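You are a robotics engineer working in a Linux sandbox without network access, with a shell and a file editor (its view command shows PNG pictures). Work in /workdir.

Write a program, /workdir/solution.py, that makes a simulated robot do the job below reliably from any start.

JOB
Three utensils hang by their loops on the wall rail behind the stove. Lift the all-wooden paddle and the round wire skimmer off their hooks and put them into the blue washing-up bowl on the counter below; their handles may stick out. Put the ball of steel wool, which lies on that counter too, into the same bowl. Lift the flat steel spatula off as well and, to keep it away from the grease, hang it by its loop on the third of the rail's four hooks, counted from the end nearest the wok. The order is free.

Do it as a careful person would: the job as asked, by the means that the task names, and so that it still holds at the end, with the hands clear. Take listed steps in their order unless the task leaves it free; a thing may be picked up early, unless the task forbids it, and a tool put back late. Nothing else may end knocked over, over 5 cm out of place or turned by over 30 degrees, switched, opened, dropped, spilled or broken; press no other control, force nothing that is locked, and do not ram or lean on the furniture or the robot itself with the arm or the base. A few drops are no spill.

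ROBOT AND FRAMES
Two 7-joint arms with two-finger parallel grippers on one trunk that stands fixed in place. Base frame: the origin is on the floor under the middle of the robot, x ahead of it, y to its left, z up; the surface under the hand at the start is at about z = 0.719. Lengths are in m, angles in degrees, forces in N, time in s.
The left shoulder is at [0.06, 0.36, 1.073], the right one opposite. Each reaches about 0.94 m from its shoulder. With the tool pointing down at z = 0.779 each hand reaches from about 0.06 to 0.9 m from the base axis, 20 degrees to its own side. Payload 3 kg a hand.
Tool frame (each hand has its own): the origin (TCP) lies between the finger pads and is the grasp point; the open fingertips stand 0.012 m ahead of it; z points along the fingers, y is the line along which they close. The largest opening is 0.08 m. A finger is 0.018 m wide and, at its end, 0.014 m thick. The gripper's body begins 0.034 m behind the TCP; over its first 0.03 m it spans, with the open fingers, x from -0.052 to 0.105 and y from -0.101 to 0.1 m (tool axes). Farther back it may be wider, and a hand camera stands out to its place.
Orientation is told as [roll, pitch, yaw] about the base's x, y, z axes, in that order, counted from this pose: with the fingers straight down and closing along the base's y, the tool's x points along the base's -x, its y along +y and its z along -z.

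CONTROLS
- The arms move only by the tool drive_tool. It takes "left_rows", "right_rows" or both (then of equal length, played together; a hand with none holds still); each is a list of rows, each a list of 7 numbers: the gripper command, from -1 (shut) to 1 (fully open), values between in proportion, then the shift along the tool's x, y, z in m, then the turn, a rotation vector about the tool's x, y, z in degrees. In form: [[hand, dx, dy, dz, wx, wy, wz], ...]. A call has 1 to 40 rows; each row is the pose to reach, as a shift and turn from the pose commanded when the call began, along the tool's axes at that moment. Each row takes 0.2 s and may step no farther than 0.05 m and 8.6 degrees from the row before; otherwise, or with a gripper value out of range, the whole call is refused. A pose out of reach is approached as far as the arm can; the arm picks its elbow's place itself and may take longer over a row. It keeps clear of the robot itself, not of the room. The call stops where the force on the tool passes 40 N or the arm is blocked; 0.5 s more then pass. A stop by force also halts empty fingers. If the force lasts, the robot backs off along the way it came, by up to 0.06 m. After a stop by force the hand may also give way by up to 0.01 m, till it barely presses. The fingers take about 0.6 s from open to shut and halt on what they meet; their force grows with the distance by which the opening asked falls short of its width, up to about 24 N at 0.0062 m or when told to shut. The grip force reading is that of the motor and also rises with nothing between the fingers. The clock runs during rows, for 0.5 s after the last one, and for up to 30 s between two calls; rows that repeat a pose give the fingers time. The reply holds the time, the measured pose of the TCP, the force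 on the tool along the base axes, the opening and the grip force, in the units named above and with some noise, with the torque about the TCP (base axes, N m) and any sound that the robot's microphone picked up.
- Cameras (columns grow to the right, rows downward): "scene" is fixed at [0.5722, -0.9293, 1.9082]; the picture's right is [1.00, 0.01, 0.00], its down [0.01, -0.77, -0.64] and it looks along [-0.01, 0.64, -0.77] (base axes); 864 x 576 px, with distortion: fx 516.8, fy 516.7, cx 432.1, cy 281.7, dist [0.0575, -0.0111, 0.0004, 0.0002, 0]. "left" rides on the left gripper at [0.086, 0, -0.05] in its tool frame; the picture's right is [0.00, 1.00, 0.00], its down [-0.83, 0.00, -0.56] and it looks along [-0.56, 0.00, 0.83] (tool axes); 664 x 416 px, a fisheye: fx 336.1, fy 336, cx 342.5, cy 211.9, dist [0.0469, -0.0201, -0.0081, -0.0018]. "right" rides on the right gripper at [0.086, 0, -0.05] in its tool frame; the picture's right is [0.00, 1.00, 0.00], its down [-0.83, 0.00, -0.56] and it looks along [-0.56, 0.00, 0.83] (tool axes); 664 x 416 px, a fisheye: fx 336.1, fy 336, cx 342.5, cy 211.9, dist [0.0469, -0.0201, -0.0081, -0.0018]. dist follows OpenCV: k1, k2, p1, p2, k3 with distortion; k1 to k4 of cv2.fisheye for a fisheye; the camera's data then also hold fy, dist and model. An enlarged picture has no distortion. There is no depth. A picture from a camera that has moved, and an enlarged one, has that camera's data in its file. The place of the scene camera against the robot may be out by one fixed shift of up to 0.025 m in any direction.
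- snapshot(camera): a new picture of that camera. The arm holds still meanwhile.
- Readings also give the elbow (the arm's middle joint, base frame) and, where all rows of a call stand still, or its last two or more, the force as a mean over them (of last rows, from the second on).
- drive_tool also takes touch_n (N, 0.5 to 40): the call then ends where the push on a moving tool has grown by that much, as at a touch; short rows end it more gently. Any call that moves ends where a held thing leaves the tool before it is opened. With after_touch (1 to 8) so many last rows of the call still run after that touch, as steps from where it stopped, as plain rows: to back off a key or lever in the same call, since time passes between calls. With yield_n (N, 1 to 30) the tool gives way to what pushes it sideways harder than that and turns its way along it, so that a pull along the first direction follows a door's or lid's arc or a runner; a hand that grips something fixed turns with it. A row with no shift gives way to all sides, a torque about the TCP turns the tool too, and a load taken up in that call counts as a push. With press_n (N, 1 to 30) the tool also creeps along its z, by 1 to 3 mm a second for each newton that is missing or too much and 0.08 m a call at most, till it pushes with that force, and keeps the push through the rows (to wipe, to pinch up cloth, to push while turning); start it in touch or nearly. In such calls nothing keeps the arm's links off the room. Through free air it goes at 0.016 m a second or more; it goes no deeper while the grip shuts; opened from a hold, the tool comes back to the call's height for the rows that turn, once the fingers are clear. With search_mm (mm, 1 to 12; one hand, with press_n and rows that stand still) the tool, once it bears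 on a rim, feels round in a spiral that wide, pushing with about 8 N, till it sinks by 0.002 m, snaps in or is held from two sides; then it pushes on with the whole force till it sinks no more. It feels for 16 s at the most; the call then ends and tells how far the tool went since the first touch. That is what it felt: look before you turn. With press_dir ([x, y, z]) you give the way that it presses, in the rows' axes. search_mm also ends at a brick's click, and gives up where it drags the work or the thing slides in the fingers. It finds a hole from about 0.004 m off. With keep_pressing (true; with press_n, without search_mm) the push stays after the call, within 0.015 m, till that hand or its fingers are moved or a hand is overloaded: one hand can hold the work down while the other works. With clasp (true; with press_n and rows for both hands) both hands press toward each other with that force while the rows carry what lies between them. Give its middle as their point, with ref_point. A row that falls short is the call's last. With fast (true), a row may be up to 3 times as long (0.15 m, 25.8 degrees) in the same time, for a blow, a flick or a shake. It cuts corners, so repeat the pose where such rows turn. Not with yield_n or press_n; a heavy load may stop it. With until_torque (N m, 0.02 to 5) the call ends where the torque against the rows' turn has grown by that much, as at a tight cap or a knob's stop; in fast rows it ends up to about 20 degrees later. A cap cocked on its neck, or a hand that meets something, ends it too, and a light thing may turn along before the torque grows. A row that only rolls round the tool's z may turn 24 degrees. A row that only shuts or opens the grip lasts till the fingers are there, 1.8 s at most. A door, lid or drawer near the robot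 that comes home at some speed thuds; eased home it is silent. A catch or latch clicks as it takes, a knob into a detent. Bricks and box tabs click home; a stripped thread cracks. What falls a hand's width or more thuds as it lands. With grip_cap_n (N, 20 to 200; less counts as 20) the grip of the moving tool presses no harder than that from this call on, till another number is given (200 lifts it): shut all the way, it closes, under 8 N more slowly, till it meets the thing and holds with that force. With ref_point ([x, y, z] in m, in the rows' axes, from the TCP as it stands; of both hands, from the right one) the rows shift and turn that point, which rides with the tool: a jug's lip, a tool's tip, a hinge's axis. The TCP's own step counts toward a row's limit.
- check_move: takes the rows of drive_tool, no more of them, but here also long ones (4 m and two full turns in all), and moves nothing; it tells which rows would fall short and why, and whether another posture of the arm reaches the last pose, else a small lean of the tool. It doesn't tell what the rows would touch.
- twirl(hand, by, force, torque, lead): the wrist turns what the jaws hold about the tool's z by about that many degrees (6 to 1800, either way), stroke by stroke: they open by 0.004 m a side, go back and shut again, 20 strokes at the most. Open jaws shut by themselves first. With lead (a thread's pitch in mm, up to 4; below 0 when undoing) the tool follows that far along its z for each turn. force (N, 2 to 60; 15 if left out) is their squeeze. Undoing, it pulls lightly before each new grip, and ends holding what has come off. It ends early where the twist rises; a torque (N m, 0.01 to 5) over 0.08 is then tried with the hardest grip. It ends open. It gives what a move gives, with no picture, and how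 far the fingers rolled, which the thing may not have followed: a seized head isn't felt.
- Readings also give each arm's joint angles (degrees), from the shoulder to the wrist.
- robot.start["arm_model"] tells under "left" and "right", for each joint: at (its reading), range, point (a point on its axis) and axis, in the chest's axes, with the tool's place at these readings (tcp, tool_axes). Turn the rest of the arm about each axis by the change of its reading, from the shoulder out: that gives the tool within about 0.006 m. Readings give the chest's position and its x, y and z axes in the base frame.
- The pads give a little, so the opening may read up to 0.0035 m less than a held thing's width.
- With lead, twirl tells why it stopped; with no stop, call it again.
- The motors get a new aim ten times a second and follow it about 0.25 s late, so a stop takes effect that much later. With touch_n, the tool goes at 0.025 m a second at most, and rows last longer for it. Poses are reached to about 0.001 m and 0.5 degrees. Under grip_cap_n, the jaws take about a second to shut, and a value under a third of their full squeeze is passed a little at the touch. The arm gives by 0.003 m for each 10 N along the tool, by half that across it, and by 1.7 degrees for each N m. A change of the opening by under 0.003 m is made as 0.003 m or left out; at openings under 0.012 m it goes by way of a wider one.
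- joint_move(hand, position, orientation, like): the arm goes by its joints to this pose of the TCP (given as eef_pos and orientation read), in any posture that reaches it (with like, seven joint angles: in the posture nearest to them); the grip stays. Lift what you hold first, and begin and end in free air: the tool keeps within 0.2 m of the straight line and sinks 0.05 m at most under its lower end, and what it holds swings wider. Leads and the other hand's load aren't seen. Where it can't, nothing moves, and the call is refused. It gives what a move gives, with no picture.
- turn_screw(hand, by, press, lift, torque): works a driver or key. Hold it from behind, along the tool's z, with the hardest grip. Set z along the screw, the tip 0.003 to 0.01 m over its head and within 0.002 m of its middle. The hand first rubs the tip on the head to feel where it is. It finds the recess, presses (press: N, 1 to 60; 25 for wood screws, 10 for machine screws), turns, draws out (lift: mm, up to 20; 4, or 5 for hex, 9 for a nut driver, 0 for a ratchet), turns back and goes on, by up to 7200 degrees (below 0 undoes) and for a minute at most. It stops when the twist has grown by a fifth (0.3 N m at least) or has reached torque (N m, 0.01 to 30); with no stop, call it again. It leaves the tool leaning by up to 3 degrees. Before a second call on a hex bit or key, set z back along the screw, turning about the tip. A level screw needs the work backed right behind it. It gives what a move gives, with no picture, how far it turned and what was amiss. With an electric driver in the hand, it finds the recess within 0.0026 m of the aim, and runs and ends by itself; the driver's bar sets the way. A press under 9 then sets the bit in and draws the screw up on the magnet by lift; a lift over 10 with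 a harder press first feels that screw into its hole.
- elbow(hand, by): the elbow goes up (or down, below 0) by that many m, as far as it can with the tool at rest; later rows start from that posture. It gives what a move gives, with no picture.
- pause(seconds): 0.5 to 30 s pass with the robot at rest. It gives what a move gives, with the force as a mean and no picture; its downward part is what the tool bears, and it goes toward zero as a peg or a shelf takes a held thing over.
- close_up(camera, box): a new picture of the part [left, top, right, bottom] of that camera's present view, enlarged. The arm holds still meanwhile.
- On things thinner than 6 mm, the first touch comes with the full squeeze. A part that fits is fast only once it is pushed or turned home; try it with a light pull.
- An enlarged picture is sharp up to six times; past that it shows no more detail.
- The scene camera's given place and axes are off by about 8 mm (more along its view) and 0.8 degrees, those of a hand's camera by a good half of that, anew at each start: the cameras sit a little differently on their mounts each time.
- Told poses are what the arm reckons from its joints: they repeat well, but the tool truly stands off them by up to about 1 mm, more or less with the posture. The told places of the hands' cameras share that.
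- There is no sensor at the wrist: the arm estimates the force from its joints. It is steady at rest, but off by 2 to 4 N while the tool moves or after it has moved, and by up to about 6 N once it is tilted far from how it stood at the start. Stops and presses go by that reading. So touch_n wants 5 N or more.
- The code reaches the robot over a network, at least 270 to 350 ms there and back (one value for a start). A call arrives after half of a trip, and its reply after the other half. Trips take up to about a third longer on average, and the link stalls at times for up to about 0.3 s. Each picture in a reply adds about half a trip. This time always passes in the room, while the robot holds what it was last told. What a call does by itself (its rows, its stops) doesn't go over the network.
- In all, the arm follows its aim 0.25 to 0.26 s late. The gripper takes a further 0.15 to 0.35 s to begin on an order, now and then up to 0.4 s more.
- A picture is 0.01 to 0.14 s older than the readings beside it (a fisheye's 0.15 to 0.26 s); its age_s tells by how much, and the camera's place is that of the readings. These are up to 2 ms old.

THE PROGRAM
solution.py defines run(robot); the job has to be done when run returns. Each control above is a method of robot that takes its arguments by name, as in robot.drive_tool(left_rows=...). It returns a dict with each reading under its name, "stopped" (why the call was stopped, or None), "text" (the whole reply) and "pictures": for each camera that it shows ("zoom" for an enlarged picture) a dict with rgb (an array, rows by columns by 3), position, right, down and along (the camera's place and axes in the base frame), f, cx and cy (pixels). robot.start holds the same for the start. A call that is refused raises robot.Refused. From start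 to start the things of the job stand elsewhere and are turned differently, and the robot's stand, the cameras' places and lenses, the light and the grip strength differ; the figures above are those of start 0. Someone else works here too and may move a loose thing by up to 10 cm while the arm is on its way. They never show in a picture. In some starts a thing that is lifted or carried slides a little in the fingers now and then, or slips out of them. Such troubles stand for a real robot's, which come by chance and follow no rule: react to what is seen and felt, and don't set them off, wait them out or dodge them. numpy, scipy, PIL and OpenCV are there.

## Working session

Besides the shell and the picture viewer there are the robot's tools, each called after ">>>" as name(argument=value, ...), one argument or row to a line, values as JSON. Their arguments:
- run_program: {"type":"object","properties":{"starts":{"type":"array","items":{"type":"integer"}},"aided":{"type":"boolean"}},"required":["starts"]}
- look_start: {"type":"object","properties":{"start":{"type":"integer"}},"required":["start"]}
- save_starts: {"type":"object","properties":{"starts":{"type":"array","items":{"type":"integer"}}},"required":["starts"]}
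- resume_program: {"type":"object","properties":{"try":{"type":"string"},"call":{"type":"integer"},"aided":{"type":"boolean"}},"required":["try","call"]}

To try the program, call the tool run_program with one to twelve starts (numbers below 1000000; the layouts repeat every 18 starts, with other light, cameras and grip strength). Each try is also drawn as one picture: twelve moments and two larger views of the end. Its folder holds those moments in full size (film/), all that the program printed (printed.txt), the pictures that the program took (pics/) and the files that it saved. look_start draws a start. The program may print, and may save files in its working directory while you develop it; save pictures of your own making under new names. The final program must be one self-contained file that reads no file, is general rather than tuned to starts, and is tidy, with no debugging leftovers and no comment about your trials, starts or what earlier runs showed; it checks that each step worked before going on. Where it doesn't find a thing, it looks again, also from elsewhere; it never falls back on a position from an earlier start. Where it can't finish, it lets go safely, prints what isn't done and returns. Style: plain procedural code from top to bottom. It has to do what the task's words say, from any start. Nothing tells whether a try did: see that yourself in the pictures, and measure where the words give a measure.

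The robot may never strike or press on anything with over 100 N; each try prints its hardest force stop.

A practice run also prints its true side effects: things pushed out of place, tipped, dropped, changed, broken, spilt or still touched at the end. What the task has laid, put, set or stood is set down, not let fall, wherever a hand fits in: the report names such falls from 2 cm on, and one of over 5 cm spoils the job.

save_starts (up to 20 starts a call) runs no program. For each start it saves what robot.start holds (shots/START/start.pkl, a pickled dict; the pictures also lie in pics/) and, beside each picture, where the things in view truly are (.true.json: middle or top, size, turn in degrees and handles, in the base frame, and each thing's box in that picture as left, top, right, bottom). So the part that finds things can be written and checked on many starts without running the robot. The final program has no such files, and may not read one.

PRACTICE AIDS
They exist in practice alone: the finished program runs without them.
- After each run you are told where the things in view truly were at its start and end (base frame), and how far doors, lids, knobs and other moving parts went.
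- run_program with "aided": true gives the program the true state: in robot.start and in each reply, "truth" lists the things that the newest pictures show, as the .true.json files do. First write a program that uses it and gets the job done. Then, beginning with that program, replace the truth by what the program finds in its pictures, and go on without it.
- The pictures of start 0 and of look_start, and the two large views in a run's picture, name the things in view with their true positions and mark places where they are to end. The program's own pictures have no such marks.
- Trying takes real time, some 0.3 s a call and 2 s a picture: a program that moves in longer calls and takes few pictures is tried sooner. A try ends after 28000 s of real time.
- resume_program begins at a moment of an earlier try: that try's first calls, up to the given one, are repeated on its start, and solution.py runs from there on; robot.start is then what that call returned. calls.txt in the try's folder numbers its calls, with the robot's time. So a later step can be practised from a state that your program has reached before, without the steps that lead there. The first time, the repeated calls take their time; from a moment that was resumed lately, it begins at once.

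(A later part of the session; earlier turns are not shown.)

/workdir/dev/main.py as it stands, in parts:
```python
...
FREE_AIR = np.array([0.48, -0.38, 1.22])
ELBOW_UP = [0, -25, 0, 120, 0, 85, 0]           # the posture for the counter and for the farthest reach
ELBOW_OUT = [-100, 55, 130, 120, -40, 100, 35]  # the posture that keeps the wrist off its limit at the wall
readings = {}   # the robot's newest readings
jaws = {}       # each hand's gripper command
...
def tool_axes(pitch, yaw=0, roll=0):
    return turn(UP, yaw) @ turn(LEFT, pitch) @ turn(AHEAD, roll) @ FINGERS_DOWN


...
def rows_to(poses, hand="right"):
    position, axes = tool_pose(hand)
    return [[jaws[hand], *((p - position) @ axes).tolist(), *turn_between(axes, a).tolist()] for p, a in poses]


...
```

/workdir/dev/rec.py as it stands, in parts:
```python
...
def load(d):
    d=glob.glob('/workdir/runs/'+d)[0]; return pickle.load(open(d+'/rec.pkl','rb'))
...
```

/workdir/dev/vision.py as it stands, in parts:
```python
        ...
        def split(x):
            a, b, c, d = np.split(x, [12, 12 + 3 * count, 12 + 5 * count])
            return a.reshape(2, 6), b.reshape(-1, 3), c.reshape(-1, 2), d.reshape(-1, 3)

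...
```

```bash
cd /workdir && cat dev/kin.py dev/e14.py dev/e16.py dev/debug.py dev/summ.py; ls; ls shots | head -50
```

```text
import numpy as np, pickle
from scipy.spatial.transform import Rotation as Rot
from scipy.optimize import least_squares
from lib import ori
d=pickle.load(open('/workdir/shots/0/start.pkl','rb'))
AM=d['arm_model']; CH=np.array([0,0,1.073])
def fk(q,hand='right'):
    m=AM[hand]; R=np.eye(3); t=np.zeros(3); pts=[]
    for i in range(7):
        p=np.array(m['point'][i]); a=np.array(m['axis'][i]); a=a/np.linalg.norm(a)
        pts.append(R@p+t+CH)
        Ri=Rot.from_rotvec(a*np.radians(q[i]-m['at'][i])).as_matrix()
        t=t+R@(p-Ri@p); R=R@Ri
    return R@np.array(m['tcp'])+t+CH, R@np.array(m['tool_axes']).T, np.array(pts)
def ik(p,R,q0=None,hand='right',w=0.0005):
    m=AM[hand]; rg=np.array(m['range']); q0=np.array(m['at'] if q0 is None else q0,float)
    def f(q):
        a,A,_=fk(q,hand)
        return np.r_[(a-p)*100,Rot.from_matrix(R.T@A).as_rotvec(degrees=True)*0.5,(q-q0)*w]
    s=least_squares(f,np.clip(q0,rg[:,0]+.1,rg[:,1]-.1),bounds=(rg[:,0],rg[:,1]))
    e=f(s.x); return s.x,np.linalg.norm(e[:3])*10,np.linalg.norm(e[3:6])*2
if __name__=='__main__':
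    np.set_printoptions(precision=3,suppress=True,linewidth=200)
    print(fk([-8.0, -23.8, 6.3, 160.2, -6.2, -26.5, 7.3]))
    for p,o in [([.96,-.16,1.31],(0,-90,0)),([.96,-.42,1.31],(0,-90,0)),([.86,-.11,1.31],(0,-90,0)),([.7,-.3,1.31],(0,-90,0)),([.6,-.3,1.31],(0,-90,0)),([.55,-.3,1.31],(0,-90,0)),([.31,-.28,.74],(0,0,0)),([.34,-.56,.74],(0,0,0)),([.37,0,.74],(0,0,0)),([.75,-.43,.88],(0,-35,0)),([.63,-.55,.88],(0,-35,-90)),([.63,-.3,.88],(0,-35,90)),([.5,-.43,.88],(0,-35,180))]:
        q,e1,e2=ik(np.array(p),ori(*o)); print(p,o,q.round(0),round(e1,1),round(e2,1),fk(q)[2][3],fk(q)[2][5])
import numpy as np, importlib
from scipy.spatial.transform import Rotation
for mod in ('main',):
    M=importlib.import_module(mod); M.in_reach=lambda *a: True
    M.known.update({'stove':(0.432,-0.155,0.5),'bowl':(np.array([0.657,-0.41,M.RIM_Z]),-10),'failed grasps':[]})
    print(mod)
    for x in (0.36,0.375,0.385,0.395,0.42,0.45):
        row=[]
        for y in (0.0,-0.06,-0.12,-0.17,-0.2,-0.24,-0.3,-0.45):
            w=np.array([x,y,0.741])
            if x>0.396 and y>-0.19: row.append(' '*14); continue
            try:
                g=M.plan_wool_grasp(None,w)[2]; e=Rotation.from_matrix(g[1]@M.FINGERS_DOWN).as_euler('xyz',degrees=True).round()
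                row.append('%4d,%3d,b%1.0f%s '%(e[1],e[2],1e3*np.linalg.norm((g[0]-w)[:2]),'hi' if g[0][2]>0.74 else '  '))
            except M.Trouble: row.append('    none      ')
        print(x,''.join(row))

def run(robot):
    readings.update(robot.start); jaws.update(left=1.0, right=1.0); mounts.update(left=np.zeros(6), right=np.zeros(6))
    known["failed grasps"] = []; survey_counter(robot)
    rg = np.array(robot.start['arm_model']['right']['range'])
    front, right_end, _ = known['stove']; print('stove', front, right_end)
    for dx, dy in [(-0.04, 0.25), (-0.04, 0.12), (-0.04, 0.05), (-0.04, 0.0), (-0.04, -0.03), (-0.055, 0.12), (-0.055, 0.0), (-0.07, 0.12), (-0.07, 0.02), (-0.07, -0.05), (-0.07, -0.13), (-0.07, -0.3), (-0.01, -0.1)]:
        wool = np.array([front + dx, right_end + dy, 0.741])
        withdraw(robot, ELBOW_OUT)
        if length(tool_pose()[0] - FREE_AIR) > 0.01: print('stuck'); return
        try: high, near, grasp = plan_wool_grasp(robot, wool)
        except Trouble as t:
            print('P', wool[:2].round(3), t); continue
        e = Rotation.from_matrix(grasp[1] @ FINGERS_DOWN).as_euler('xyz', degrees=True).round()
        s = ''; m = []
        for p, o in (((high[0] + 0.17 * UP, high[1]), {}), (high, {}), (near, dict(step=0.01, within=0.002, touch_n=9)), (grasp, dict(step=0.005, touch_n=7)), (near, dict(step=0.02)), (high, {}), ((high[0] + 0.07 * UP, high[1]), {}), ((FREE_AIR, tool_axes(0)), {})):
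            s += '+' if move(robot, *p, **o) else 'T' if touched() else '-'
            q = np.array(readings['right_joint angles']); mm = np.minimum(q - rg[:, 0], rg[:, 1] - q)
            m.append('%d:%d' % (mm.argmin() + 1, mm.min()))
            if p is grasp: qg, el = q.round().astype(int).tolist(), np.round(readings['right_elbow'], 2)
        print('P', wool[:2].round(3), e[1:], s, ' '.join(m), qg, el, 'end', q.round().astype(int).tolist())
    withdraw(robot)


# ======== development wrapper
import pickle, sys, traceback, time
np.set_printoptions(precision=4, suppress=True, linewidth=220)
REC = []
def _truth(name):
    for r in reversed(REC):
        for o in (r[2].get('truth') or []):
            if name in o['name']: return o
        if r[2].get('truth') is not None and 'pictures' in r[2] and r[0] in ('drive_tool',): pass
def _wrap_robot(robot):
    class R:
        Refused = robot.Refused
        start = robot.start
        def __getattr__(self, n):
            def f(**kw):
                st = [fr.name for fr in traceback.extract_stack()[:-1] if fr.name not in ('g', '<genexpr>', 'move', 'look')]
                where = '/'.join(st[st.index('_run') + 1:] if '_run' in st else st[-3:])
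                try: r = getattr(robot, n)(**kw)
                except robot.Refused as x:
                    print(len(REC), where, n, 'REFUSED', x); raise
                REC.append((n, kw, r, where))
                if 'right_eef_pos' in r and n != 'check_move':
                    h = 'left' if 'left_rows' in kw else 'right'
                    print(len(REC), where, 't', r['t'], r[h + '_eef_pos'], r[h + '_orientation'], 'F', r[h + '_ft_force'], 'gap', r[h + '_finger_gap'], 'q', [round(q) for q in r[h + '_joint angles']], ('STOP ' + r['stopped'][:110]) if r['stopped'] else '', ('SOUND ' + str(r['heard'])) if r.get('heard') else '')
                elif n == 'check_move': print(len(REC), where, r['text'][:200])
                else: print(len(REC), where, n)
                return r
            return f
    return R()
def _say(name, extra=None):
    f = globals()[name]
    def g(*a, **k):
        t0 = time.process_time(); r = f(*a, **k)
        try: e = extra(r, a) if extra else ''
        except Exception as x: e = repr(x)
        print('     >', name, r if not isinstance(r, tuple) or name != 'fit_handle' else (r[0], r[1][:, 2]), e, '(%.1fs)' % (time.process_time() - t0))
        return r
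    globals()[name] = g
def _c(name):
    o = _truth(name)
    return o and (o['centre'], o['yaw'], o['tilt'])
def _grip(r, a):
    loop, frame = held_pose()
    return 'loop', loop, 'lean %.1f' % np.degrees(np.arctan2(frame[0, 2], frame[2, 2])), 'in hand', known['grip'][0], 'angle %.1f' % np.degrees(np.arctan2(known['grip'][1][2, 2], -known['grip'][1][0, 2])), [(n, _c(n)) for n in LOOP_TO_TIP if _c(n) and length(np.array(_c(n)[0]) - loop) < 0.18]
_say('fit_rail', lambda r, a: (mounts, _c('paddle'))); _say('fit_handle'); _say('find_wool', lambda r, a: _c('scourer')); _say('find_bowl', lambda r, a: _c('bowl')); _say('find_stove')
_say('steeliness'); _say('list_hooks'); _say('check_grip', _grip); _say('rest_on_hook'); _say('utensil_in_bowl'); _say('plan_wool_grasp', lambda r, a: '')
_run = run
_run.__code__ = _run.__code__.replace(co_name='_run')
def run(robot):
    out = sys.stdout; sys.stdout = open('log.txt', 'w', buffering=1)
    try: _run(_wrap_robot(robot))
    except Exception: traceback.print_exc(file=sys.stdout); print(traceback.format_exc()[-400:], file=out)
    finally:
        pickle.dump((robot.start, REC), open('rec.pkl', 'wb')); sys.stdout.close(); sys.stdout = out
        for l in open('log.txt'):
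            if not l[0].isdigit() and not l.startswith(' ') and len(l) < 200: print(l.rstrip())
import sys,re,glob
for d in sorted(sum([glob.glob('/workdir/runs/'+g) for g in sys.argv[1:]],[]),key=lambda d:(d.split('/')[-1][:3],int(d.split('start')[-1]))):
    L=open(d+'/log.txt').read().split('\n'); print('==',d.split('/')[-1],'layout',int(d.split('start')[-1])%18)
    g=[]
    for i,l in enumerate(L):
        if '> fit_rail' in l:
            n=[float(v) for v in re.findall(r'-?\d+\.\d*',' '.join(L[i:i+3]).split('({')[0])]; t=re.findall(r'\(\[([\d.-]+), ([\d.-]+), [\d.]+\], -90',L[i+2])
            if t: print('   rail err',[round(1e3*(n[3*k+j]-(float(t[0][0]),float(t[0][1])+0.13*(2-k),1.3775)[j]),1) for k in range(3) for j in range(3)])
        if 'check_grip' in l and l.startswith(' '):
            m=re.search(r"array\(\[([^\]]*)\]\), 'angle ([\d.-]+)'",l); v=[float(x) for x in m.group(1).split(',')]; g.append('%.0f/%s%s'%(1e3*(v[0]**2+v[2]**2)**.5,m.group(2),'?' if 'None' in L[i-1] else ''))
        if 'STOP' in l and 'lay_wool' not in l and 'rest_on_hook' not in l or 'SOUND' in l or 'REFUSED' in l or 'short' in l: print('   ',re.sub(r' q \[.*?\]','',l)[:230])
        elif l and not l[0].isdigit() and not l.startswith(' ') and not re.match(r'The [a-z ]+ is (in|on) the',l): print('   !!',l[:200])
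    print('   grips',' '.join(g))
dev
pics
runs
shots
solution.py
start0
0
1
10
11
12
13
14
15
16
17
2
3
4
5
6
7
8
9
```

```bash
cd /workdir && python3 - <<'E'
import json,glob
for s in range(18):
    f=glob.glob(f'shots/{s}/**/*scene*.true.json',recursive=True)
    t=json.load(open(f[0]))
    if s==0: print(json.dumps(t)[:3000])
    t=t if isinstance(t,list) else t.get('things',t)
    d={o['name']:o for o in t}
    w=[o for n,o in d.items() if 'scourer' in n]; b=[o for n,o in d.items() if 'bowl' in n]; st=[o for n,o in d.items() if 'stove' in n or 'burner' in n or 'range' in n]
    print(s,[o.get('centre') for o in w],[(o.get('centre'),o.get('yaw')) for o in b],[(o['name'],o.get('centre'),o.get('size')) for o in st])
E
grep -n "pick_wool\|let_go\|plan_wool" runs/021_start5/log.txt | cut -c1-250 | head -60
```

```text
{"time_s": 0.0, "things": [{"name": "wooden rice paddle", "centre": [0.858, -0.42, 1.222], "size": [0.071, 0.019, 0.334], "yaw": -90.0, "tilt": 0, "foot_top_z": [1.055, 1.389], "box": [590, 228, 652, 369]}, {"name": "washing up bowl", "centre": [0.637, -0.428, 0.794], "size": [0.36, 0.32, 0.15], "yaw": -91.0, "tilt": 0, "foot_top_z": [0.719, 0.869], "box": [390, 335, 551, 501]}, {"name": "noodle skimmer", "centre": [0.859, -0.29, 1.21], "size": [0.108, 0.024, 0.358], "yaw": -90.0, "tilt": 1, "foot_top_z": [1.031, 1.389], "box": [574, 168, 629, 320]}, {"name": "steel scourer", "centre": [0.342, -0.567, 0.737], "size": [0.074, 0.074, 0.035], "yaw": -148.0, "tilt": 0, "foot_top_z": [0.719, 0.754], "box": [313, 476, 350, 514]}, {"name": "wok spatula", "centre": [0.858, -0.16, 1.217], "size": [0.088, 0.019, 0.344], "yaw": -90.0, "tilt": 0, "foot_top_z": [1.045, 1.389], "box": [566, 118, 611, 270]}, {"name": "utensil peg three", "top": [0.858, -0.42, 1.383], "size":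 [0.008, 0.05], "yaw": -90.0}]}
0 [[0.342, -0.567, 0.737]] [([0.637, -0.428, 0.794], -91.0)] []
1 [[0.413, -0.401, 0.737]] [([0.695, -0.44, 0.794], -116.0)] []
2 [[0.374, -0.002, 0.737]] [([0.657, -0.432, 0.794], -10.0)] []
3 [[0.437, -0.111, 0.737]] [([0.67, -0.361, 0.794], 0.0)] []
4 [[0.375, -0.449, 0.737]] [([0.637, -0.417, 0.794], 99.0)] []
5 [[0.39, -0.15, 0.737]] [([0.627, -0.314, 0.794], 179.0)] []
6 [[0.334, -0.227, 0.737]] [([0.585, -0.335, 0.794], -2.0)] []
7 [[0.312, -0.279, 0.737]] [([0.57, -0.499, 0.794], 0.0)] []
8 [[0.367, -0.24, 0.737]] [([0.633, -0.416, 0.794], -98.0)] []
9 [[0.319, -0.142, 0.737]] [([0.627, -0.44, 0.794], 4.0)] []
10 [[0.318, -0.26, 0.737]] [([0.584, -0.403, 0.794], 81.0)] []
11 [[0.374, -0.279, 0.737]] [([0.657, -0.408, 0.794], 11.0)] []
12 [[0.396, -0.116, 0.737]] [([0.641, -0.406, 0.794], 105.0)] []
13 [[0.36, -0.27, 0.737]] [([0.653, -0.426, 0.794], 106.0)] []
14 [[0.43, -0.455, 0.737]] [([0.718, -0.422, 0.794], -84.0)] []
15 [[0.319, -0.178, 0.737]] [([0.54, -0.472, 0.794], -89.0)] []
16 [[0.376, -0.338, 0.737]] [([0.664, -0.331, 0.794], 174.0)] []
17 [[0.428, -0.31, 0.737]] [([0.692, -0.382, 0.794], 96.0)] []
61:38 settle/bring/pick_wool/plan_wool_grasp/in_reach every row is in reach
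62:     > plan_wool_grasp [(array([ 0.3713, -0.149 ,  0.925 ]), array([[-0.866,  0.   ,  0.5  ],
69:39 settle/bring/pick_wool/set_jaws t 66.4 [0.4144, -0.1482, 0.9708] [0.3, 10.1, 0.0] F [-1.9, -1.7, 2.7] gap 0.0801 q [10, -11, 19, 144, 11, 55, 22]  
70:40 settle/bring/pick_wool t 68.4 [0.3717, -0.1497, 0.9249] [0.1, -30.2, 0.1] F [-1.2, 0.0, 0.0] gap 0.0801 q [-9, -26, 53, 174, -8, 0, 53]  
71:41 settle/bring/pick_wool t 75.2 [0.3707, -0.1491, 0.7745] [0.1, -30.1, 0.2] F [-1.5, 0.1, -0.4] gap 0.0801 q [-79, -43, 127, 166, -14, -32, 74]  
72:42 settle/bring/pick_wool snapshot
74:43 settle/bring/pick_wool t 77.9 [0.3864, -0.1489, 0.7508] [-0.5, -30.0, 0.0] F [-1.6, 0.2, -0.7] gap 0.0801 q [-89, -45, 137, 162, -4, -33, 65]  
75:44 settle/bring/pick_wool t 79.1 [0.3884, -0.1488, 0.748] [-0.5, -30.1, 0.0] F [-3.0, 1.0, -0.1] gap 0.0801 q [-92, -44, 139, 161, -2, -33, 62]  
76:45 settle/bring/pick_wool t 80.3 [0.3908, -0.1485, 0.7454] [-0.8, -29.8, 0.2] F [-2.2, 0.5, 0.3] gap 0.0801 q [-92, -45, 139, 160, -2, -33, 62]  
77:46 settle/bring/pick_wool t 81.5 [0.3714, -0.1496, 0.7747] [-0.3, -29.7, -0.1] F [-1.9, 0.6, -2.2] gap 0.0801 q [-85, -38, 135, 166, 0, -30, 60]  
78:47 settle/bring/pick_wool t 83.3 [0.3707, -0.1493, 0.9247] [0.2, -30.1, 0.2] F [-2.4, 0.9, -1.2] gap 0.0801 q [-12, -28, 68, 172, 34, 1, 23]  
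79:48 settle/bring/pick_wool/withdraw t 84.5 [0.3703, -0.15, 1.0008] [0.0, -30.2, 0.2] F [-2.3, 1.4, -0.1] gap 0.0801 q [-1, -46, 53, 170, 35, 23, 18]  
80:49 settle/bring/pick_wool/withdraw t 87.0 [0.4801, -0.3806, 1.2189] [0.2, -0.2, -0.2] F [-0.6, -0.4, 0.9] gap 0.0801 q [-23, -26, 16, 123, 7, 83, -9]  
82:50 settle/let_go/withdraw t 88.0 [0.4799, -0.3807, 1.2198] [0.2, 0.3, 0.2] F [-1.5, -1.1, 0.6] gap 0.0801 q [-23, -26, 16, 122, 7, 84, -10]  
96:60 settle/bring/pick_wool/plan_wool_grasp/in_reach every row is in reach
97:     > plan_wool_grasp [(array([ 0.3672, -0.1561,  0.925 ]), array([[-0.8365, -0.2588,  0.483 ],
104:61 settle/bring/pick_wool/set_jaws t 106.1 [0.4135, -0.1496, 0.9694] [0.2, 9.8, -0.1] F [-0.7, -0.7, 2.4] gap 0.0801 q [9, -11, 20, 145, 11, 54, 22]  
105:62 settle/bring/pick_wool t 108.4 [0.367, -0.1561, 0.9251] [0.2, -29.8, 15.3] F [-2.0, -1.6, -0.3] gap 0.0801 q [7, -18, 47, 174, 46, -8, -8]  
106:63 settle/bring/pick_wool t 116.2 [0.3684, -0.1564, 0.7744] [-0.1, -30.1, 14.8] F [-1.3, 1.1, 0.4] gap 0.0801 q [-53, -56, 121, 154, 142, 26, -70]  
107:64 settle/bring/pick_wool snapshot
109:65 settle/bring/pick_wool t 119.4 [0.3889, -0.1503, 0.7362] [-0.1, -30.0, 15.3] F [-2.1, -0.3, -0.3] gap 0.0801 q [-59, -64, 126, 148, 145, 30, -70]  
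110:66 settle/bring/pick_wool/set_jaws t 121.5 [0.3885, -0.15, 0.7365] [-0.1, -30.0, 15.4] F [-2.4, 0.0, 0.1] gap 0.0426 q [-59, -63, 126, 148, 145, 30, -71]  
111:67 settle/bring/pick_wool t 123.0 [0.3677, -0.1566, 0.7751] [-0.2, -30.0, 14.9] F [-3.0, -1.8, -2.6] gap 0.0374 q [-53, -56, 121, 154, 141, 27, -69]  
112:68 settle/bring/pick_wool t 125.2 [0.3672, -0.1564, 0.9247] [0.2, -30.2, 14.8] F [-1.5, -0.6, -0.7] gap 0.0374 q [4, -11, 55, 162, 100, -12, -58]  
113:69 settle/bring/pick_wool/withdraw t 126.8 [0.3665, -0.1561, 0.9997] [0.0, -29.9, 14.9] F [-1.7, 0.3, -2.1] gap 0.0374 q [40, -14, 10, 147, 146, -26, -117]  
114:70 settle/bring/pick_wool/withdraw t 128.3 [0.385, -0.1912, 1.0337] [0.7, -25.6, 12.6] F [-2.6, 0.2, -1.8] gap 0.0374 q [34, -16, 1, 140, 164, -33, -145]  
115:71 settle/bring/pick_wool/withdraw t 129.3 [0.3857, -0.1928, 1.0334] [0.7, -25.7, 12.2] F [-3.4, -0.4, -1.7] gap 0.0374 q [34, -16, 1, 140, 163, -33, -144]  
116:72 settle/bring/pick_wool/withdraw t 130.3 [0.3866, -0.1949, 1.0342] [1.2, -25.7, 11.9] F [-2.9, -0.8, -2.3] gap 0.0374 q [34, -16, 0, 140, 164, -33, -146]  
151:103 settle/let_go/withdraw t 162.8 [0.5381, -0.2679, 0.9988] [1.7, -23.2, 2.6] F [-4.2, -0.2, -0.6] gap 0.0374 q [160, -9, -144, 118, 164, -33, -156]  
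152:104 settle/let_go/withdraw t 163.8 [0.5382, -0.2679, 0.9987] [1.7, -23.2, 2.6] F [-4.2, -0.3, -0.7] gap 0.0374 q [160, -9, -144, 118, 164, -33, -156]  
153:105 settle/let_go/withdraw t 164.8 [0.5382, -0.2679, 0.9987] [1.7, -23.2, 2.6] F [-4.1, -0.2, -0.6] gap 0.0374 q [160, -9, -144, 118, 164, -33, -156]  
154:106 settle/let_go/withdraw t 165.8 [0.5382, -0.2679, 0.9987] [1.7, -23.2, 2.6] F [-4.2, -0.1, -0.6] gap 0.0374 q [160, -9, -144, 118, 164, -33, -156]  
155:107 settle/let_go t 166.8 [0.5382, -0.2679, 0.9987] [1.7, -23.2, 2.6] F [-4.3, -0.1, -0.6] gap 0.0374 q [160, -9, -144, 118, 164, -33, -156]  
156:108 settle/let_go t 167.8 [0.5382, -0.2679, 0.9987] [1.7, -23.2, 2.6] F [-4.1, -0.3, -0.6] gap 0.0374 q [160, -9, -144, 118, 164, -33, -156]  
157:109 settle/let_go t 168.8 [0.5382, -0.2679, 0.9987] [1.7, -23.2, 2.6] F [-4.1, -0.2, -0.7] gap 0.0374 q [160, -9, -144, 118, 164, -33, -156]  
158:110 settle/let_go/set_jaws t 170.6 [0.5382, -0.2679, 0.9987] [1.7, -23.2, 2.6] F [-4.3, -0.3, -0.4] gap 0.0801 q [160, -9, -144, 118, 164, -33, -156]  SOUND thud
159:111 settle/let_go/withdraw t 171.6 [0.5382, -0.2679, 0.9998] [1.7, -23.2, 2.6] F [-4.0, -0.4, -1.5] gap 0.0801 q [160, -9, -144, 118, 164, -33, -156]  
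160:112 settle/let_go/withdraw t 172.6 [0.5382, -0.2679, 0.9997] [1.7, -23.2, 2.6] F [-3.9, -0.6, -1.5] gap 0.0801 q [160, -9, -144, 118, 164, -33, -156]  
161:113 settle/let_go/withdraw t 173.7 [0.5382, -0.2679, 0.9998] [1.7, -23.2, 2.6] F [-4.0, -0.5, -1.5] gap 0.0801 q [160, -9, -144, 118, 164, -33, -156]  
162:114 settle/let_go/withdraw t 174.7 [0.5382, -0.2679, 0.9997] [1.7, -23.2, 2.6] F [-3.9, -0.6, -1.5] gap 0.0801 q [160, -9, -144, 118, 164, -33, -156]  
```

```bash
cd /workdir && for d in runs/022_*; do echo $d; cat $d/printed.txt | cut -c1-260; done; cat dev/e17.py; cat runs/023_start14/printed.txt | head -40
```

```text
runs/022_start0
stove 0.3820000000000001 -0.2049999999999994
P [0.342 0.045] [-30.   0.] ++++++++ 3:20 7:10 7:11 7:17 7:23 4:25 4:26 4:51 [-72, -47, 135, 140, -26, -5, 102] [ 0.03 -0.09  1.25] end [10, -26, -10, 123, -4, 83, 1]
P [ 0.342 -0.085] [-25.   0.] ++++++++ 3:14 4:11 7:0 7:0 7:0 7:9 7:13 2:21 [-42, 76, 67, 153, -128, 78, 119] [ 0.35 -0.51  1.12] end [-80, 78, 133, 116, -56, 120, 50]
P [ 0.342 -0.155] there is no room to grasp it
P [ 0.342 -0.205] there is no room to grasp it
P [ 0.342 -0.235] [5. 0.] +++T++++ 4:25 4:10 4:12 4:13 4:12 4:9 4:13 3:33 [-45, 23, 51, 161, -63, 19, 67] [ 0.23 -0.44  1.34] end [-108, 49, 130, 120, -35, 96, 30]
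P [ 0.327 -0.085] [-20.   0.] ++++++++ 3:14 4:10 7:2 6:11 4:11 4:5 4:8 4:51 [-78, -42, 130, 157, -40, -22, 101] [ 0.07 -0.1   1.27] end [20, -27, -18, 123, -8, 83, 4]
P [ 0.327 -0.205] [-5.  0.] ++++++++ 4:18 4:3 4:1 4:8 4:4 4:1 4:6 3:32 [-124, -28, 149, 166, -38, -19, 66] [ 0.21 -0.21  1.32] end [-111, 47, 131, 120, -33, 94, 28]
P [ 0.312 -0.085] [-20.   0.] ++++++++ 3:14 4:9 7:5 6:11 4:9 4:3 4:7 4:52 [-77, -41, 131, 159, -33, -21, 97] [ 0.06 -0.1   1.28] end [17, -26, -15, 122, -7, 84, 4]
P [ 0.312 -0.185] [0. 0.] ++++++++ 3:20 4:6 4:9 7:14 4:9 4:2 4:8 4:52 [2, 25, 15, 156, -89, 6, 105] [ 0.27 -0.33  1.32] end [9, -25, -9, 122, -4, 83, 1]
P [ 0.312 -0.255] [15.  0.] ++++++++ 4:26 4:11 4:13 4:16 4:13 4:11 4:16 3:34 [-56, 42, 53, 158, -73, 36, 68] [ 0.25 -0.53  1.28] end [-104, 53, 129, 119, -38, 99, 33]
P [ 0.312 -0.335] [20.  0.] ++++++++ 4:28 4:14 4:15 4:16 4:15 4:13 4:18 3:35 [-84, 56, 61, 158, -80, 57, 55] [ 0.16 -0.63  1.22] end [-102, 54, 129, 118, -39, 100, 34]
P [ 0.312 -0.505] [10.  0.] +++T++++ 2:19 4:14 4:15 4:15 4:15 4:14 4:18 3:35 [-129, 79, 72, 159, -98, 82, 29] [-0.08 -0.65  1.11] end [-102, 55, 129, 119, -40, 100, 35]
P [ 0.372 -0.305] [ 5. 30.] ++++++++ 4:28 4:14 4:16 4:19 4:16 4:13 4:18 3:35 [-81, 64, 64, 154, -98, 60, 39] [ 0.18 -0.65  1.18] end [-102, 54, 129, 118, -39, 100, 34]
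runs/022_start16
stove 0.43600000000000017 -0.15999999999999936
P [0.396 0.09 ] [-30.   0.] ++++++++ 3:24 7:23 7:23 3:22 7:24 7:29 7:26 3:34 [-84, -48, 141, 128, -24, 0, 94] [ 0.08 -0.08  1.24] end [-97, 60, 129, 118, -44, 104, 38]
P [ 0.396 -0.04 ] [-30.   0.] ++++++++ 3:19 7:11 7:5 6:13 6:18 4:16 4:17 4:51 [-79, -51, 129, 146, -32, -19, 99] [ 0.07 -0.07  1.23] end [10, -26, -10, 123, -4, 82, 1]
P [ 0.396 -0.11 ] [-30.   0.] ++++++++ 3:18 7:11 7:5 7:5 7:5 4:12 4:14 2:23 [-47, 77, 64, 151, -136, 76, 114] [ 0.33 -0.54  1.11] end [-82, 75, 132, 116, -54, 118, 49]
P [ 0.396 -0.16 ] [-30.  30.] ++++++++ 4:10 4:9 4:16 5:16 4:15 4:8 4:1 3:29 [-54, 59, 56, 152, -148, 41, 95] [ 0.29 -0.56  1.19] end [-119, 41, 135, 121, -28, 90, 23]
P [ 0.396 -0.19 ] [0. 0.] ++++++++ 4:31 4:18 4:22 4:27 4:22 4:18 4:21 3:34 [-35, 39, 45, 147, -83, 27, 86] [ 0.29 -0.45  1.28] end [-104, 52, 130, 119, -38, 98, 33]
P [ 0.381 -0.04 ] [-30.   0.] ++++++++ 3:16 7:9 7:5 6:13 6:18 4:14 4:16 4:51 [-76, -51, 130, 148, -27, -19, 96] [ 0.06 -0.08  1.23] end [11, -26, -11, 123, -5, 83, 2]
P [ 0.381 -0.16 ] [-15.   0.] ++++++++ 4:22 4:10 4:11 6:10 4:11 4:10 4:13 3:34 [-106, -37, 138, 157, -38, -23, 78] [ 0.18 -0.15  1.29] end [-102, 55, 130, 119, -40, 100, 35]
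P [ 0.366 -0.04 ] [-25.   0.] ++++++++ 3:17 7:18 7:0 6:16 7:18 4:15 4:16 4:51 [-81, -45, 131, 147, -39, -16, 102] [ 0.08 -0.09  1.26] end [10, -26, -10, 123, -4, 83, 1]
P [ 0.366 -0.14 ] [0. 0.] ++++++++ 3:29 4:17 4:21 4:26 4:20 4:17 4:20 3:34 [-11, 32, 32, 148, -74, 17, 91] [ 0.29 -0.36  1.3 ] end [-105, 52, 130, 119, -37, 98, 32]
P [ 0.366 -0.21 ] [0. 0.] ++++++++ 4:26 4:12 4:17 4:22 4:16 4:12 4:16 3:34 [-41, 39, 47, 152, -90, 28, 89] [ 0.28 -0.47  1.28] end [-104, 52, 130, 119, -38, 98, 33]
P [ 0.366 -0.29 ] [5. 0.] ++++++++ 4:26 4:12 4:16 4:19 4:16 4:13 4:17 3:35 [-76, 58, 62, 154, -95, 51, 71] [ 0.2  -0.62  1.21] end [-100, 56, 129, 119, -41, 102, 36]
P [ 0.366 -0.46 ] [0. 0.] +++T++++ 2:20 4:12 4:12 4:15 4:12 4:9 4:13 3:25 [-70, 21, 34, 159, -75, 12, 38] [ 0.16 -0.51  1.34] end [-126, 37, 139, 121, -24, 88, 19]
P [ 0.426 -0.26 ] [-15.  15.] ++++++++ 4:21 4:9 4:9 6:4 6:10 4:5 4:9 3:24 [-140, -35, 149, 157, -38, -28, 38] [ 0.27 -0.24  1.29] end [-128, 36, 139, 121, -22, 88, 18]

def run(robot):
    readings.update(robot.start); jaws.update(left=1.0, right=1.0); mounts.update(left=np.zeros(6), right=np.zeros(6))
    known["failed grasps"] = []; survey_counter(robot)
    front, right_end, _ = known['stove']; print('stove', front, right_end)
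    hand = np.array([point for low, high in HAND_BOXES for point in itertools.product(
        *(np.linspace(a, b, 2 + int((b - a) / 0.015)) for a, b in zip(low, high)))])
    for dy in (0.03, 0.1, 0.155, 0.3):
        withdraw(robot, ELBOW_OUT)
        y = right_end + dy
        move(robot, np.array([front - 0.095, y, 1.1]), tool_axes(0))
        move(robot, np.array([front - 0.095, y, 0.8]), tool_axes(0))
        move(robot, np.array([front - 0.095, y, 0.736]), tool_axes(0), step=0.01, touch_n=8)
        for p in (0, -10, -15, -20, -25):
            a = tool_axes(p)
            move(robot, np.array([front - 0.095 if p == 0 else tool_pose()[0][0] - 0.015, y, 0.736]), a, step=0.01)
            move(robot, np.array([front - 0.005, y, 0.736]), a, step=0.003, touch_n=5.5)
            pos, ax = tool_pose()
            print('dy', dy, 'pitch', p, 'standoff %.4f' % (front - pos[0]), 'touch', touched(), 'model room %.4f' % clearance(pos + hand @ ax.T).min(), readings['right_ft_force'], readings['right_torque'], np.round(readings['right_joint angles']).astype(int).tolist())
        move(robot, np.array([front - 0.08, y, 0.75]), a, step=0.02)
        move(robot, np.array([front - 0.08, y, 1.05]), tool_axes(0))
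    withdraw(robot)
stove 0.4840000000000002 -0.2099999999999994
dy 0.03 pitch 0 standoff 0.0556 touch True model room -0.0033 [-1.0, 2.4, 0.6] [-0.38, -0.06, -0.08] [-33, 41, 45, 142, -78, 28, 81]
dy 0.03 pitch -10 standoff 0.0473 touch True model room -0.0040 [0.8, 0.4, 1.5] [0.02, 0.26, -0.01] [-28, 39, 41, 142, -98, 25, 100]
dy 0.03 pitch -15 standoff 0.0421 touch True model room -0.0045 [-0.8, -2.0, 1.7] [0.15, -0.06, 0.03] [-28, 38, 41, 141, -109, 26, 111]
dy 0.03 pitch -20 standoff 0.0376 touch True model room -0.0048 [1.1, -1.8, -0.7] [0.05, 0.2, -0.03] [-40, 47, 52, 143, -118, 38, 111]
dy 0.03 pitch -25 standoff 0.0313 touch True model room -0.0053 [0.5, -0.1, -1.5] [-0.03, 0.08, 0.0] [-51, 60, 60, 146, -128, 53, 109]
dy 0.1 pitch 0 standoff 0.0563 touch True model room -0.0151 [-2.1, 1.0, 0.9] [-0.15, -0.01, -0.01] [-13, 38, 37, 138, -66, 24, 81]
dy 0.1 pitch -10 standoff 0.0471 touch True model room -0.0078 [-1.9, 1.2, 0.2] [-0.23, -0.11, -0.07] [-4, 35, 28, 137, -86, 19, 102]
dy 0.1 pitch -15 standoff 0.0422 touch True model room -0.0075 [-3.2, -0.7, 4.0] [-0.05, -0.21, 0.05] [-2, 35, 26, 136, -98, 20, 114]
dy 0.1 pitch -20 standoff 0.0374 touch True model room -0.0054 [-1.6, -2.2, -0.3] [0.08, -0.02, 0.02] [-27, 48, 51, 138, -112, 40, 115]
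dy 0.1 pitch -25 standoff 0.0319 touch True model room -0.0053 [-0.6, 0.1, 1.3] [-0.13, 0.0, 0.01] [-38, 60, 60, 140, -122, 54, 114]
dy 0.155 pitch 0 standoff 0.0829 touch True model room 0.0009 [-1.6, 0.3, 2.0] [-0.18, -0.08, -0.1] [2, 36, 30, 137, -58, 20, 84]
dy 0.155 pitch -10 standoff 0.0741 touch True model room -0.0002 [-1.9, -0.5, 0.4] [0.03, -0.04, 0.02] [14, 33, 19, 136, -76, 16, 104]
dy 0.155 pitch -15 standoff 0.0696 touch True model room -0.0002 [-0.7, 1.2, 2.3] [-0.24, 0.12, -0.09] [43, 32, -9, 136, -77, 4, 113]
dy 0.155 pitch -20 standoff 0.0737 touch True model room 0.0059 [0.7, 0.1, 1.7] [-0.16, 0.12, 0.02] [68, 36, -32, 138, -66, -8, 109]
dy 0.155 pitch -25 standoff 0.0705 touch True model room 0.0032 [-1.2, -0.5, 2.7] [-0.13, 0.02, 0.04] [71, 38, -35, 138, -65, -9, 110]
dy 0.3 pitch 0 standoff 0.0566 touch True model room -0.0145 [-0.9, -1.3, -0.2] [-0.02, -0.07, -0.05] [-93, -48, 146, 114, 49, 34, 19]
dy 0.3 pitch -10 standoff 0.0477 touch True model room -0.0084 [-2.3, 1.9, 4.5] [-0.24, -0.09, -0.06] [-88, -51, 144, 116, 51, 24, 21]
dy 0.3 pitch -15 standoff 0.0432 touch True model room -0.0068 [-2.1, -1.9, 2.7] [0.09, -0.08, -0.03] [-85, -52, 142, 117, 51, 19, 22]
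dy 0.3 pitch -20 standoff 0.0376 touch True model room -0.0059 [-1.4, 1.4, 1.1] [-0.25, -0.07, -0.15] [-83, -55, 142, 117, 52, 14, 23]
dy 0.3 pitch -25 standoff 0.0324 touch True model room -0.0045 [0.2, 0.4, 0.5] [-0.15, 0.02, -0.02] [-80, -57, 140, 117, 53, 10, 25]
```

```bash
cd /workdir && sed -n 66,76p runs/021_start5/calls.txt | cut -c1-200; sed -n 160,175p runs/021_start5/log.txt | cut -c1-260; grep -h "REFUSED" runs/*/log.txt | cut -c1-330 | sort | uniq | head
cat > dev/e18.py <<'E'

def run(robot):
    readings.update(robot.start); jaws.update(left=1.0, right=-1.0)
    def show(t):
        print(t, readings['right_eef_pos'], readings['right_orientation'], readings['right_finger_gap'], np.round(readings['right_joint angles']).astype(int).tolist(), readings['stopped'])
    show('start')
    print(robot.check_move(right_rows=rows_to([(FREE_AIR, tool_axes(0))]))['text'])
    for kw in (dict(like=ELBOW_UP), dict(), dict(like=ELBOW_OUT)):
        try:
            readings.update(robot.joint_move(hand="right", position=FREE_AIR.tolist(), orientation=[0, 0, 0], **kw))
            show(str(kw)); print(readings['text'][:400])
        except robot.Refused as x:
            print('refused', kw, x)
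E
cat dev/main.py dev/e18.py > solution.py
```

```text
66 121.5 s drive_tool
67 123.0 s drive_tool
68 125.2 s drive_tool
69 126.8 s drive_tool
70 128.3 s drive_tool
71 129.3 s drive_tool
72 130.3 s drive_tool
73 131.3 s drive_tool
74 132.3 s drive_tool
75 133.2 s drive_tool
76 133.6 s snapshot
112 settle/let_go/withdraw t 172.6 [0.5382, -0.2679, 0.9997] [1.7, -23.2, 2.6] F [-3.9, -0.6, -1.5] gap 0.0801 q [160, -9, -144, 118, 164, -33, -156]  
113 settle/let_go/withdraw t 173.7 [0.5382, -0.2679, 0.9998] [1.7, -23.2, 2.6] F [-4.0, -0.5, -1.5] gap 0.0801 q [160, -9, -144, 118, 164, -33, -156]  
114 settle/let_go/withdraw t 174.7 [0.5382, -0.2679, 0.9997] [1.7, -23.2, 2.6] F [-3.9, -0.6, -1.5] gap 0.0801 q [160, -9, -144, 118, 164, -33, -156]  
115 settle/in_place/wool_in_bowl/locate_bowl t 175.7 [0.5382, -0.2679, 0.9998] [1.7, -23.2, 2.6] F [-3.9, -0.6, -1.5] gap 0.0801 q [160, -9, -144, 118, 164, -33, -156]  
116 settle/in_place/wool_in_bowl/locate_bowl t 176.7 [0.5382, -0.2679, 0.9997] [1.7, -23.2, 2.6] F [-4.0, -0.5, -1.5] gap 0.0801 q [160, -9, -144, 118, 164, -33, -156]  
117 settle/in_place/wool_in_bowl/locate_bowl t 177.8 [0.5382, -0.2679, 0.9998] [1.7, -23.2, 2.6] F [-4.1, -0.5, -1.4] gap 0.0801 q [160, -9, -144, 118, 164, -33, -156]  
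118 settle/in_place/wool_in_bowl/locate_bowl snapshot
     > find_bowl (array([ 0.6141, -0.3111,  0.869 ]), np.int64(-2), 0.48717522621154785) ([0.627, -0.314, 0.794], 179.0, 0) (0.1s)
     > find_wool [ 0.5968 -0.3465  0.741 ] ([0.594, -0.347, 0.741], 67.0, 180) (0.1s)
119 settle/bring/grasp_handle/withdraw t 179.4 [0.5382, -0.2679, 0.9997] [1.7, -23.2, 2.6] F [-4.0, -0.5, -1.4] gap 0.0801 q [160, -9, -144, 118, 164, -33, -156]  
120 settle/bring/grasp_handle/withdraw t 180.4 [0.5382, -0.2679, 0.9998] [1.7, -23.2, 2.6] F [-4.0, -0.6, -1.4] gap 0.0801 q [160, -9, -144, 118, 164, -33, -156]  
121 settle/bring/grasp_handle/withdraw t 181.4 [0.5382, -0.2679, 0.9997] [1.7, -23.2, 2.6] F [-4.1, -0.5, -1.3] gap 0.0801 q [160, -9, -144, 118, 164, -33, -156]  
122 settle/bring/grasp_handle/withdraw t 182.4 [0.5382, -0.2679, 0.9998] [1.7, -23.2, 2.6] F [-4.0, -0.6, -1.5] gap 0.0801 q [160, -9, -144, 118, 164, -33, -156]  
123 settle/bring/grasp_handle/withdraw t 188.2 [0.5827, -0.1011, 0.998] [-14.7, 7.0, 134.0] F [-1.1, -0.2, 0.6] gap 0.0801 q [22, 5, 4, 129, -5, 30, -105] STOP stopped (right hand): the force on the tool passed its limit at 40 N (the readings are from after th
124 settle/bring/grasp_handle/set_jaws t 189.8 [0.5828, -0.1008, 0.9985] [-14.7, 7.0, 134.0] F [-0.4, 0.6, 0.7] gap 0.0601 q [23, 5, 4, 129, -5, 30, -105]  
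125 settle/bring/grasp_handle/find_hanging t 194.3 [0.7397, -0.3721, 1.2887] [-0.2, -60.1, -0.1] F [-1.8, 0.8, -2.9] gap 0.0601 q [-2, -2, 2, 115, 3, 7, -3]  
43 stow_wool/pick_wool/rise/swing joint_move REFUSED it found no way there; nothing moved
46 settle/bring/pick_wool/withdraw joint_move REFUSED it found no way there; nothing moved
47 settle/bring/pick_wool/withdraw joint_move REFUSED it found no way there; nothing moved
```

>>> resume_program(
  try="021_start5",
  call=72,
)

```text
start 5: the program ran to its end; ended at 132 s after 4 calls; force stops 0; side effects: steel scourer is still touched; picture: runs/024_start5/film.png
truly, at the start (base frame, m): wooden rice paddle middle [0.908, -0.37, 1.222], turned -90.0 degrees; washing up bowl middle [0.627, -0.314, 0.794], turned 179.0 degrees; noodle skimmer middle [0.909, -0.24, 1.21], turned -90.0 degrees; steel scourer middle [0.39, -0.15, 0.737], turned -1.0 degrees; wok spatula middle [0.908, -0.11, 1.217], turned -90.0 degrees; utensil peg three top [0.908, -0.37, 1.383], turned -90.0 degrees
truly, at the end (base frame, m): wooden rice paddle middle [0.908, -0.37, 1.222], turned -90.0 degrees; washing up bowl middle [0.627, -0.314, 0.794], turned 179.0 degrees; noodle skimmer middle [0.909, -0.24, 1.21], turned -90.0 degrees; steel scourer middle [0.387, -0.195, 1.033], turned -3.0 degrees; wok spatula middle [0.908, -0.11, 1.217], turned -90.0 degrees; utensil peg three top [0.908, -0.37, 1.383], turned -90.0 degrees; right ring knob middle [0.418, -0.005, 0.778], turned to -0.0 degrees (shut 0.0, open 160.0); sticky rice pot middle [0.63, -0.005, 0.943], turned 0.0 degrees
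truly, parts that move: extractor fan switch turns from -10 (shut) to 10 (open) degrees: -10 at the start, -10 to -10 on the way, -10 at the end; right ring knob turns from 0 (shut) to 160 (open) degrees: -0 at the start, -0 to -0 on the way, -0 at the end; stove cupboard right door turns from 0 (shut) to 105 (open) degrees: 0 at the start, 0 to 0 on the way, 0 at the end
start [0.3867, -0.195, 1.0342] [1.2, -25.7, 11.9] 0.0374 [34, -16, 0, 140, 164, -33, -146] None
right hand would fall short: row 1 (row 1: joint 5, 6 at its end (1 is at the shoulder); short by 0.276 m and 29.0 degrees; another posture of the arm reaches the last pose)
refused {'like': [0, -25, 0, 120, 0, 85, 0]} it found no way there; nothing moved
refused {} it found no way there; nothing moved
refused {'like': [-100, 55, 130, 120, -40, 100, 35]} it found no way there; nothing moved
```

View /workdir/start0/pics/000_scene.png

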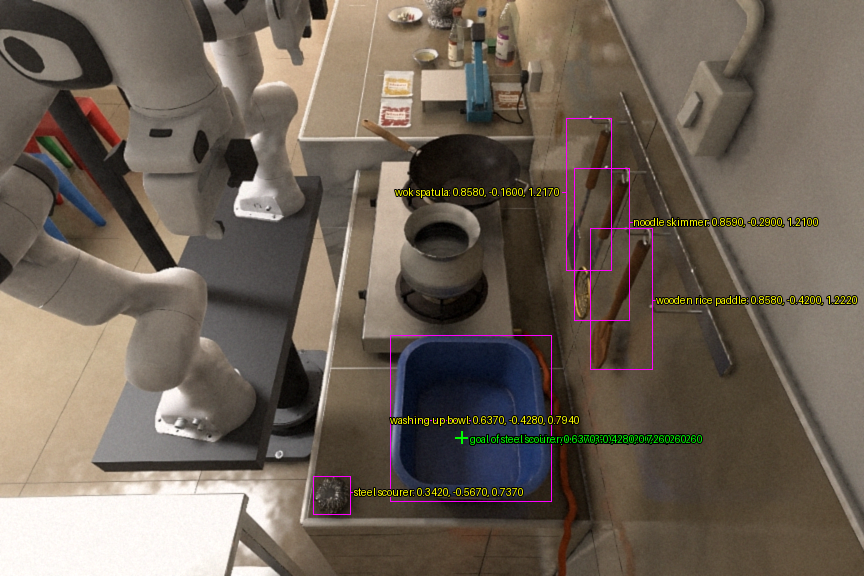

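```bash
cd /workdir && python3 - <<'E'
import pickle,glob
import numpy as np
seen={}
for f in sorted(glob.glob('runs/021_start*/rec.pkl')):
    try: st,R=pickle.load(open(f,'rb'))
    except Exception as e: print(f,e); continue
    names={}
    for r in R:
        for o in r[2].get('truth') or []:
            names.setdefault(o['name'],o)
    print(f.split('/')[1],[(n,o.get('centre'),o.get('size'),o.get('yaw')) for n,o in names.items() if not any(k in n for k in('paddle','skimmer','spatula','bowl','scourer','peg'))])
E
```

```text
021_start102 [('extractor fan switch', [0.909, -0.34, 1.55], None, None), ('sticky rice pot', [0.63, -0.005, 0.943], [0.209, 0.204, 0.177], 0.0), ('right ring knob', [0.418, -0.005, 0.778], None, None), ('stove cupboard right door', [0.352, -0.183, 0.366], None, None), ('gas hose', [0.869, -0.483, 0.686], None, None)]
021_start110 [('extractor fan switch', [0.909, -0.34, 1.55], None, None), ('sticky rice pot', [0.63, -0.005, 0.943], [0.209, 0.204, 0.177], 0.0), ('right ring knob', [0.418, -0.005, 0.778], None, None), ('left ring knob', [0.418, 0.365, 0.778], None, None), ('stove cupboard right door', [0.352, -0.183, 0.366], None, None), ('stove cupboard left door', [0.352, 0.213, 0.366], None, None), ('gas hose', [0.869, -0.483, 0.686], None, None)]
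021_start12 [('extractor fan switch', [0.909, -0.34, 1.55], None, None), ('sticky rice pot', [0.63, -0.005, 0.943], [0.209, 0.204, 0.177], 0.0), ('right ring knob', [0.418, -0.005, 0.778], None, None), ('stove cupboard right door', [0.352, -0.183, 0.366], None, None), ('gas hose', [0.869, -0.483, 0.686], None, None)]
021_start128 [('extractor fan switch', [0.909, -0.34, 1.55], None, None), ('sticky rice pot', [0.63, -0.005, 0.943], [0.209, 0.204, 0.177], 0.0), ('right ring knob', [0.418, -0.005, 0.778], None, None), ('left ring knob', [0.418, 0.365, 0.778], None, None), ('stove cupboard right door', [0.352, -0.183, 0.366], None, None), ('stove cupboard left door', [0.352, 0.213, 0.366], None, None), ('gas hose', [0.869, -0.483, 0.686], None, None)]
021_start146 [('extractor fan switch', [0.909, -0.34, 1.55], None, None), ('sticky rice pot', [0.63, -0.005, 0.943], [0.209, 0.204, 0.177], 0.0), ('right ring knob', [0.418, -0.005, 0.778], None, None), ('left ring knob', [0.418, 0.365, 0.778], None, None), ('stove cupboard right door', [0.352, -0.183, 0.366], None, None), ('stove cupboard left door', [0.352, 0.213, 0.366], None, None), ('gas hose', [0.869, -0.483, 0.686], None, None)]
021_start3 [('sticky rice pot', [0.68, -0.055, 0.943], [0.209, 0.204, 0.177], 0.0), ('extractor fan switch', [0.959, -0.39, 1.55], None, None), ('right ring knob', [0.468, -0.055, 0.778], None, None), ('left ring knob', [0.468, 0.315, 0.778], None, None), ('stove cupboard right door', [0.402, -0.233, 0.366], None, None), ('gas hose', [0.919, -0.533, 0.686], None, None)]
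021_start38 [('extractor fan switch', [0.909, -0.34, 1.55], None, None), ('sticky rice pot', [0.63, -0.005, 0.943], [0.209, 0.204, 0.177], 0.0), ('right ring knob', [0.418, -0.005, 0.778], None, None), ('left ring knob', [0.418, 0.365, 0.778], None, None), ('stove cupboard right door', [0.352, -0.183, 0.366], None, None), ('stove cupboard left door', [0.352, 0.213, 0.366], None, None), ('gas hose', [0.869, -0.483, 0.686], None, None)]
021_start39 [('sticky rice pot', [0.68, -0.055, 0.943], [0.209, 0.204, 0.177], 0.0), ('extractor fan switch', [0.959, -0.39, 1.55], None, None), ('right ring knob', [0.468, -0.055, 0.778], None, None), ('stove cupboard right door', [0.402, -0.233, 0.366], None, None), ('left ring knob', [0.468, 0.315, 0.778], None, None), ('gas hose', [0.919, -0.533, 0.686], None, None)]
021_start44 [('extractor fan switch', [0.859, -0.34, 1.55], None, None), ('sticky rice pot', [0.58, -0.005, 0.943], [0.209, 0.204, 0.177], 0.0), ('right ring knob', [0.368, -0.005, 0.778], None, None), ('gas hose', [0.819, -0.483, 0.686], None, None)]
021_start48 [('extractor fan switch', [0.909, -0.34, 1.55], None, None), ('sticky rice pot', [0.63, -0.005, 0.943], [0.209, 0.204, 0.177], 0.0), ('right ring knob', [0.418, -0.005, 0.778], None, None), ('stove cupboard right door', [0.352, -0.183, 0.366], None, None), ('gas hose', [0.869, -0.483, 0.686], None, None)]
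021_start5 [('extractor fan switch', [0.909, -0.34, 1.55], None, None), ('sticky rice pot', [0.63, -0.005, 0.943], [0.209, 0.204, 0.177], 0.0), ('right ring knob', [0.418, -0.005, 0.778], None, None), ('stove cupboard right door', [0.352, -0.183, 0.366], None, None), ('gas hose', [0.869, -0.483, 0.686], None, None)]
021_start9 [('sticky rice pot', [0.58, -0.055, 0.943], [0.209, 0.204, 0.177], 0.0), ('extractor fan switch', [0.859, -0.39, 1.55], None, None), ('right ring knob', [0.368, -0.055, 0.778], None, None), ('stove cupboard right door', [0.302, -0.233, 0.366], None, None), ('gas hose', [0.819, -0.533, 0.686], None, None)]
```

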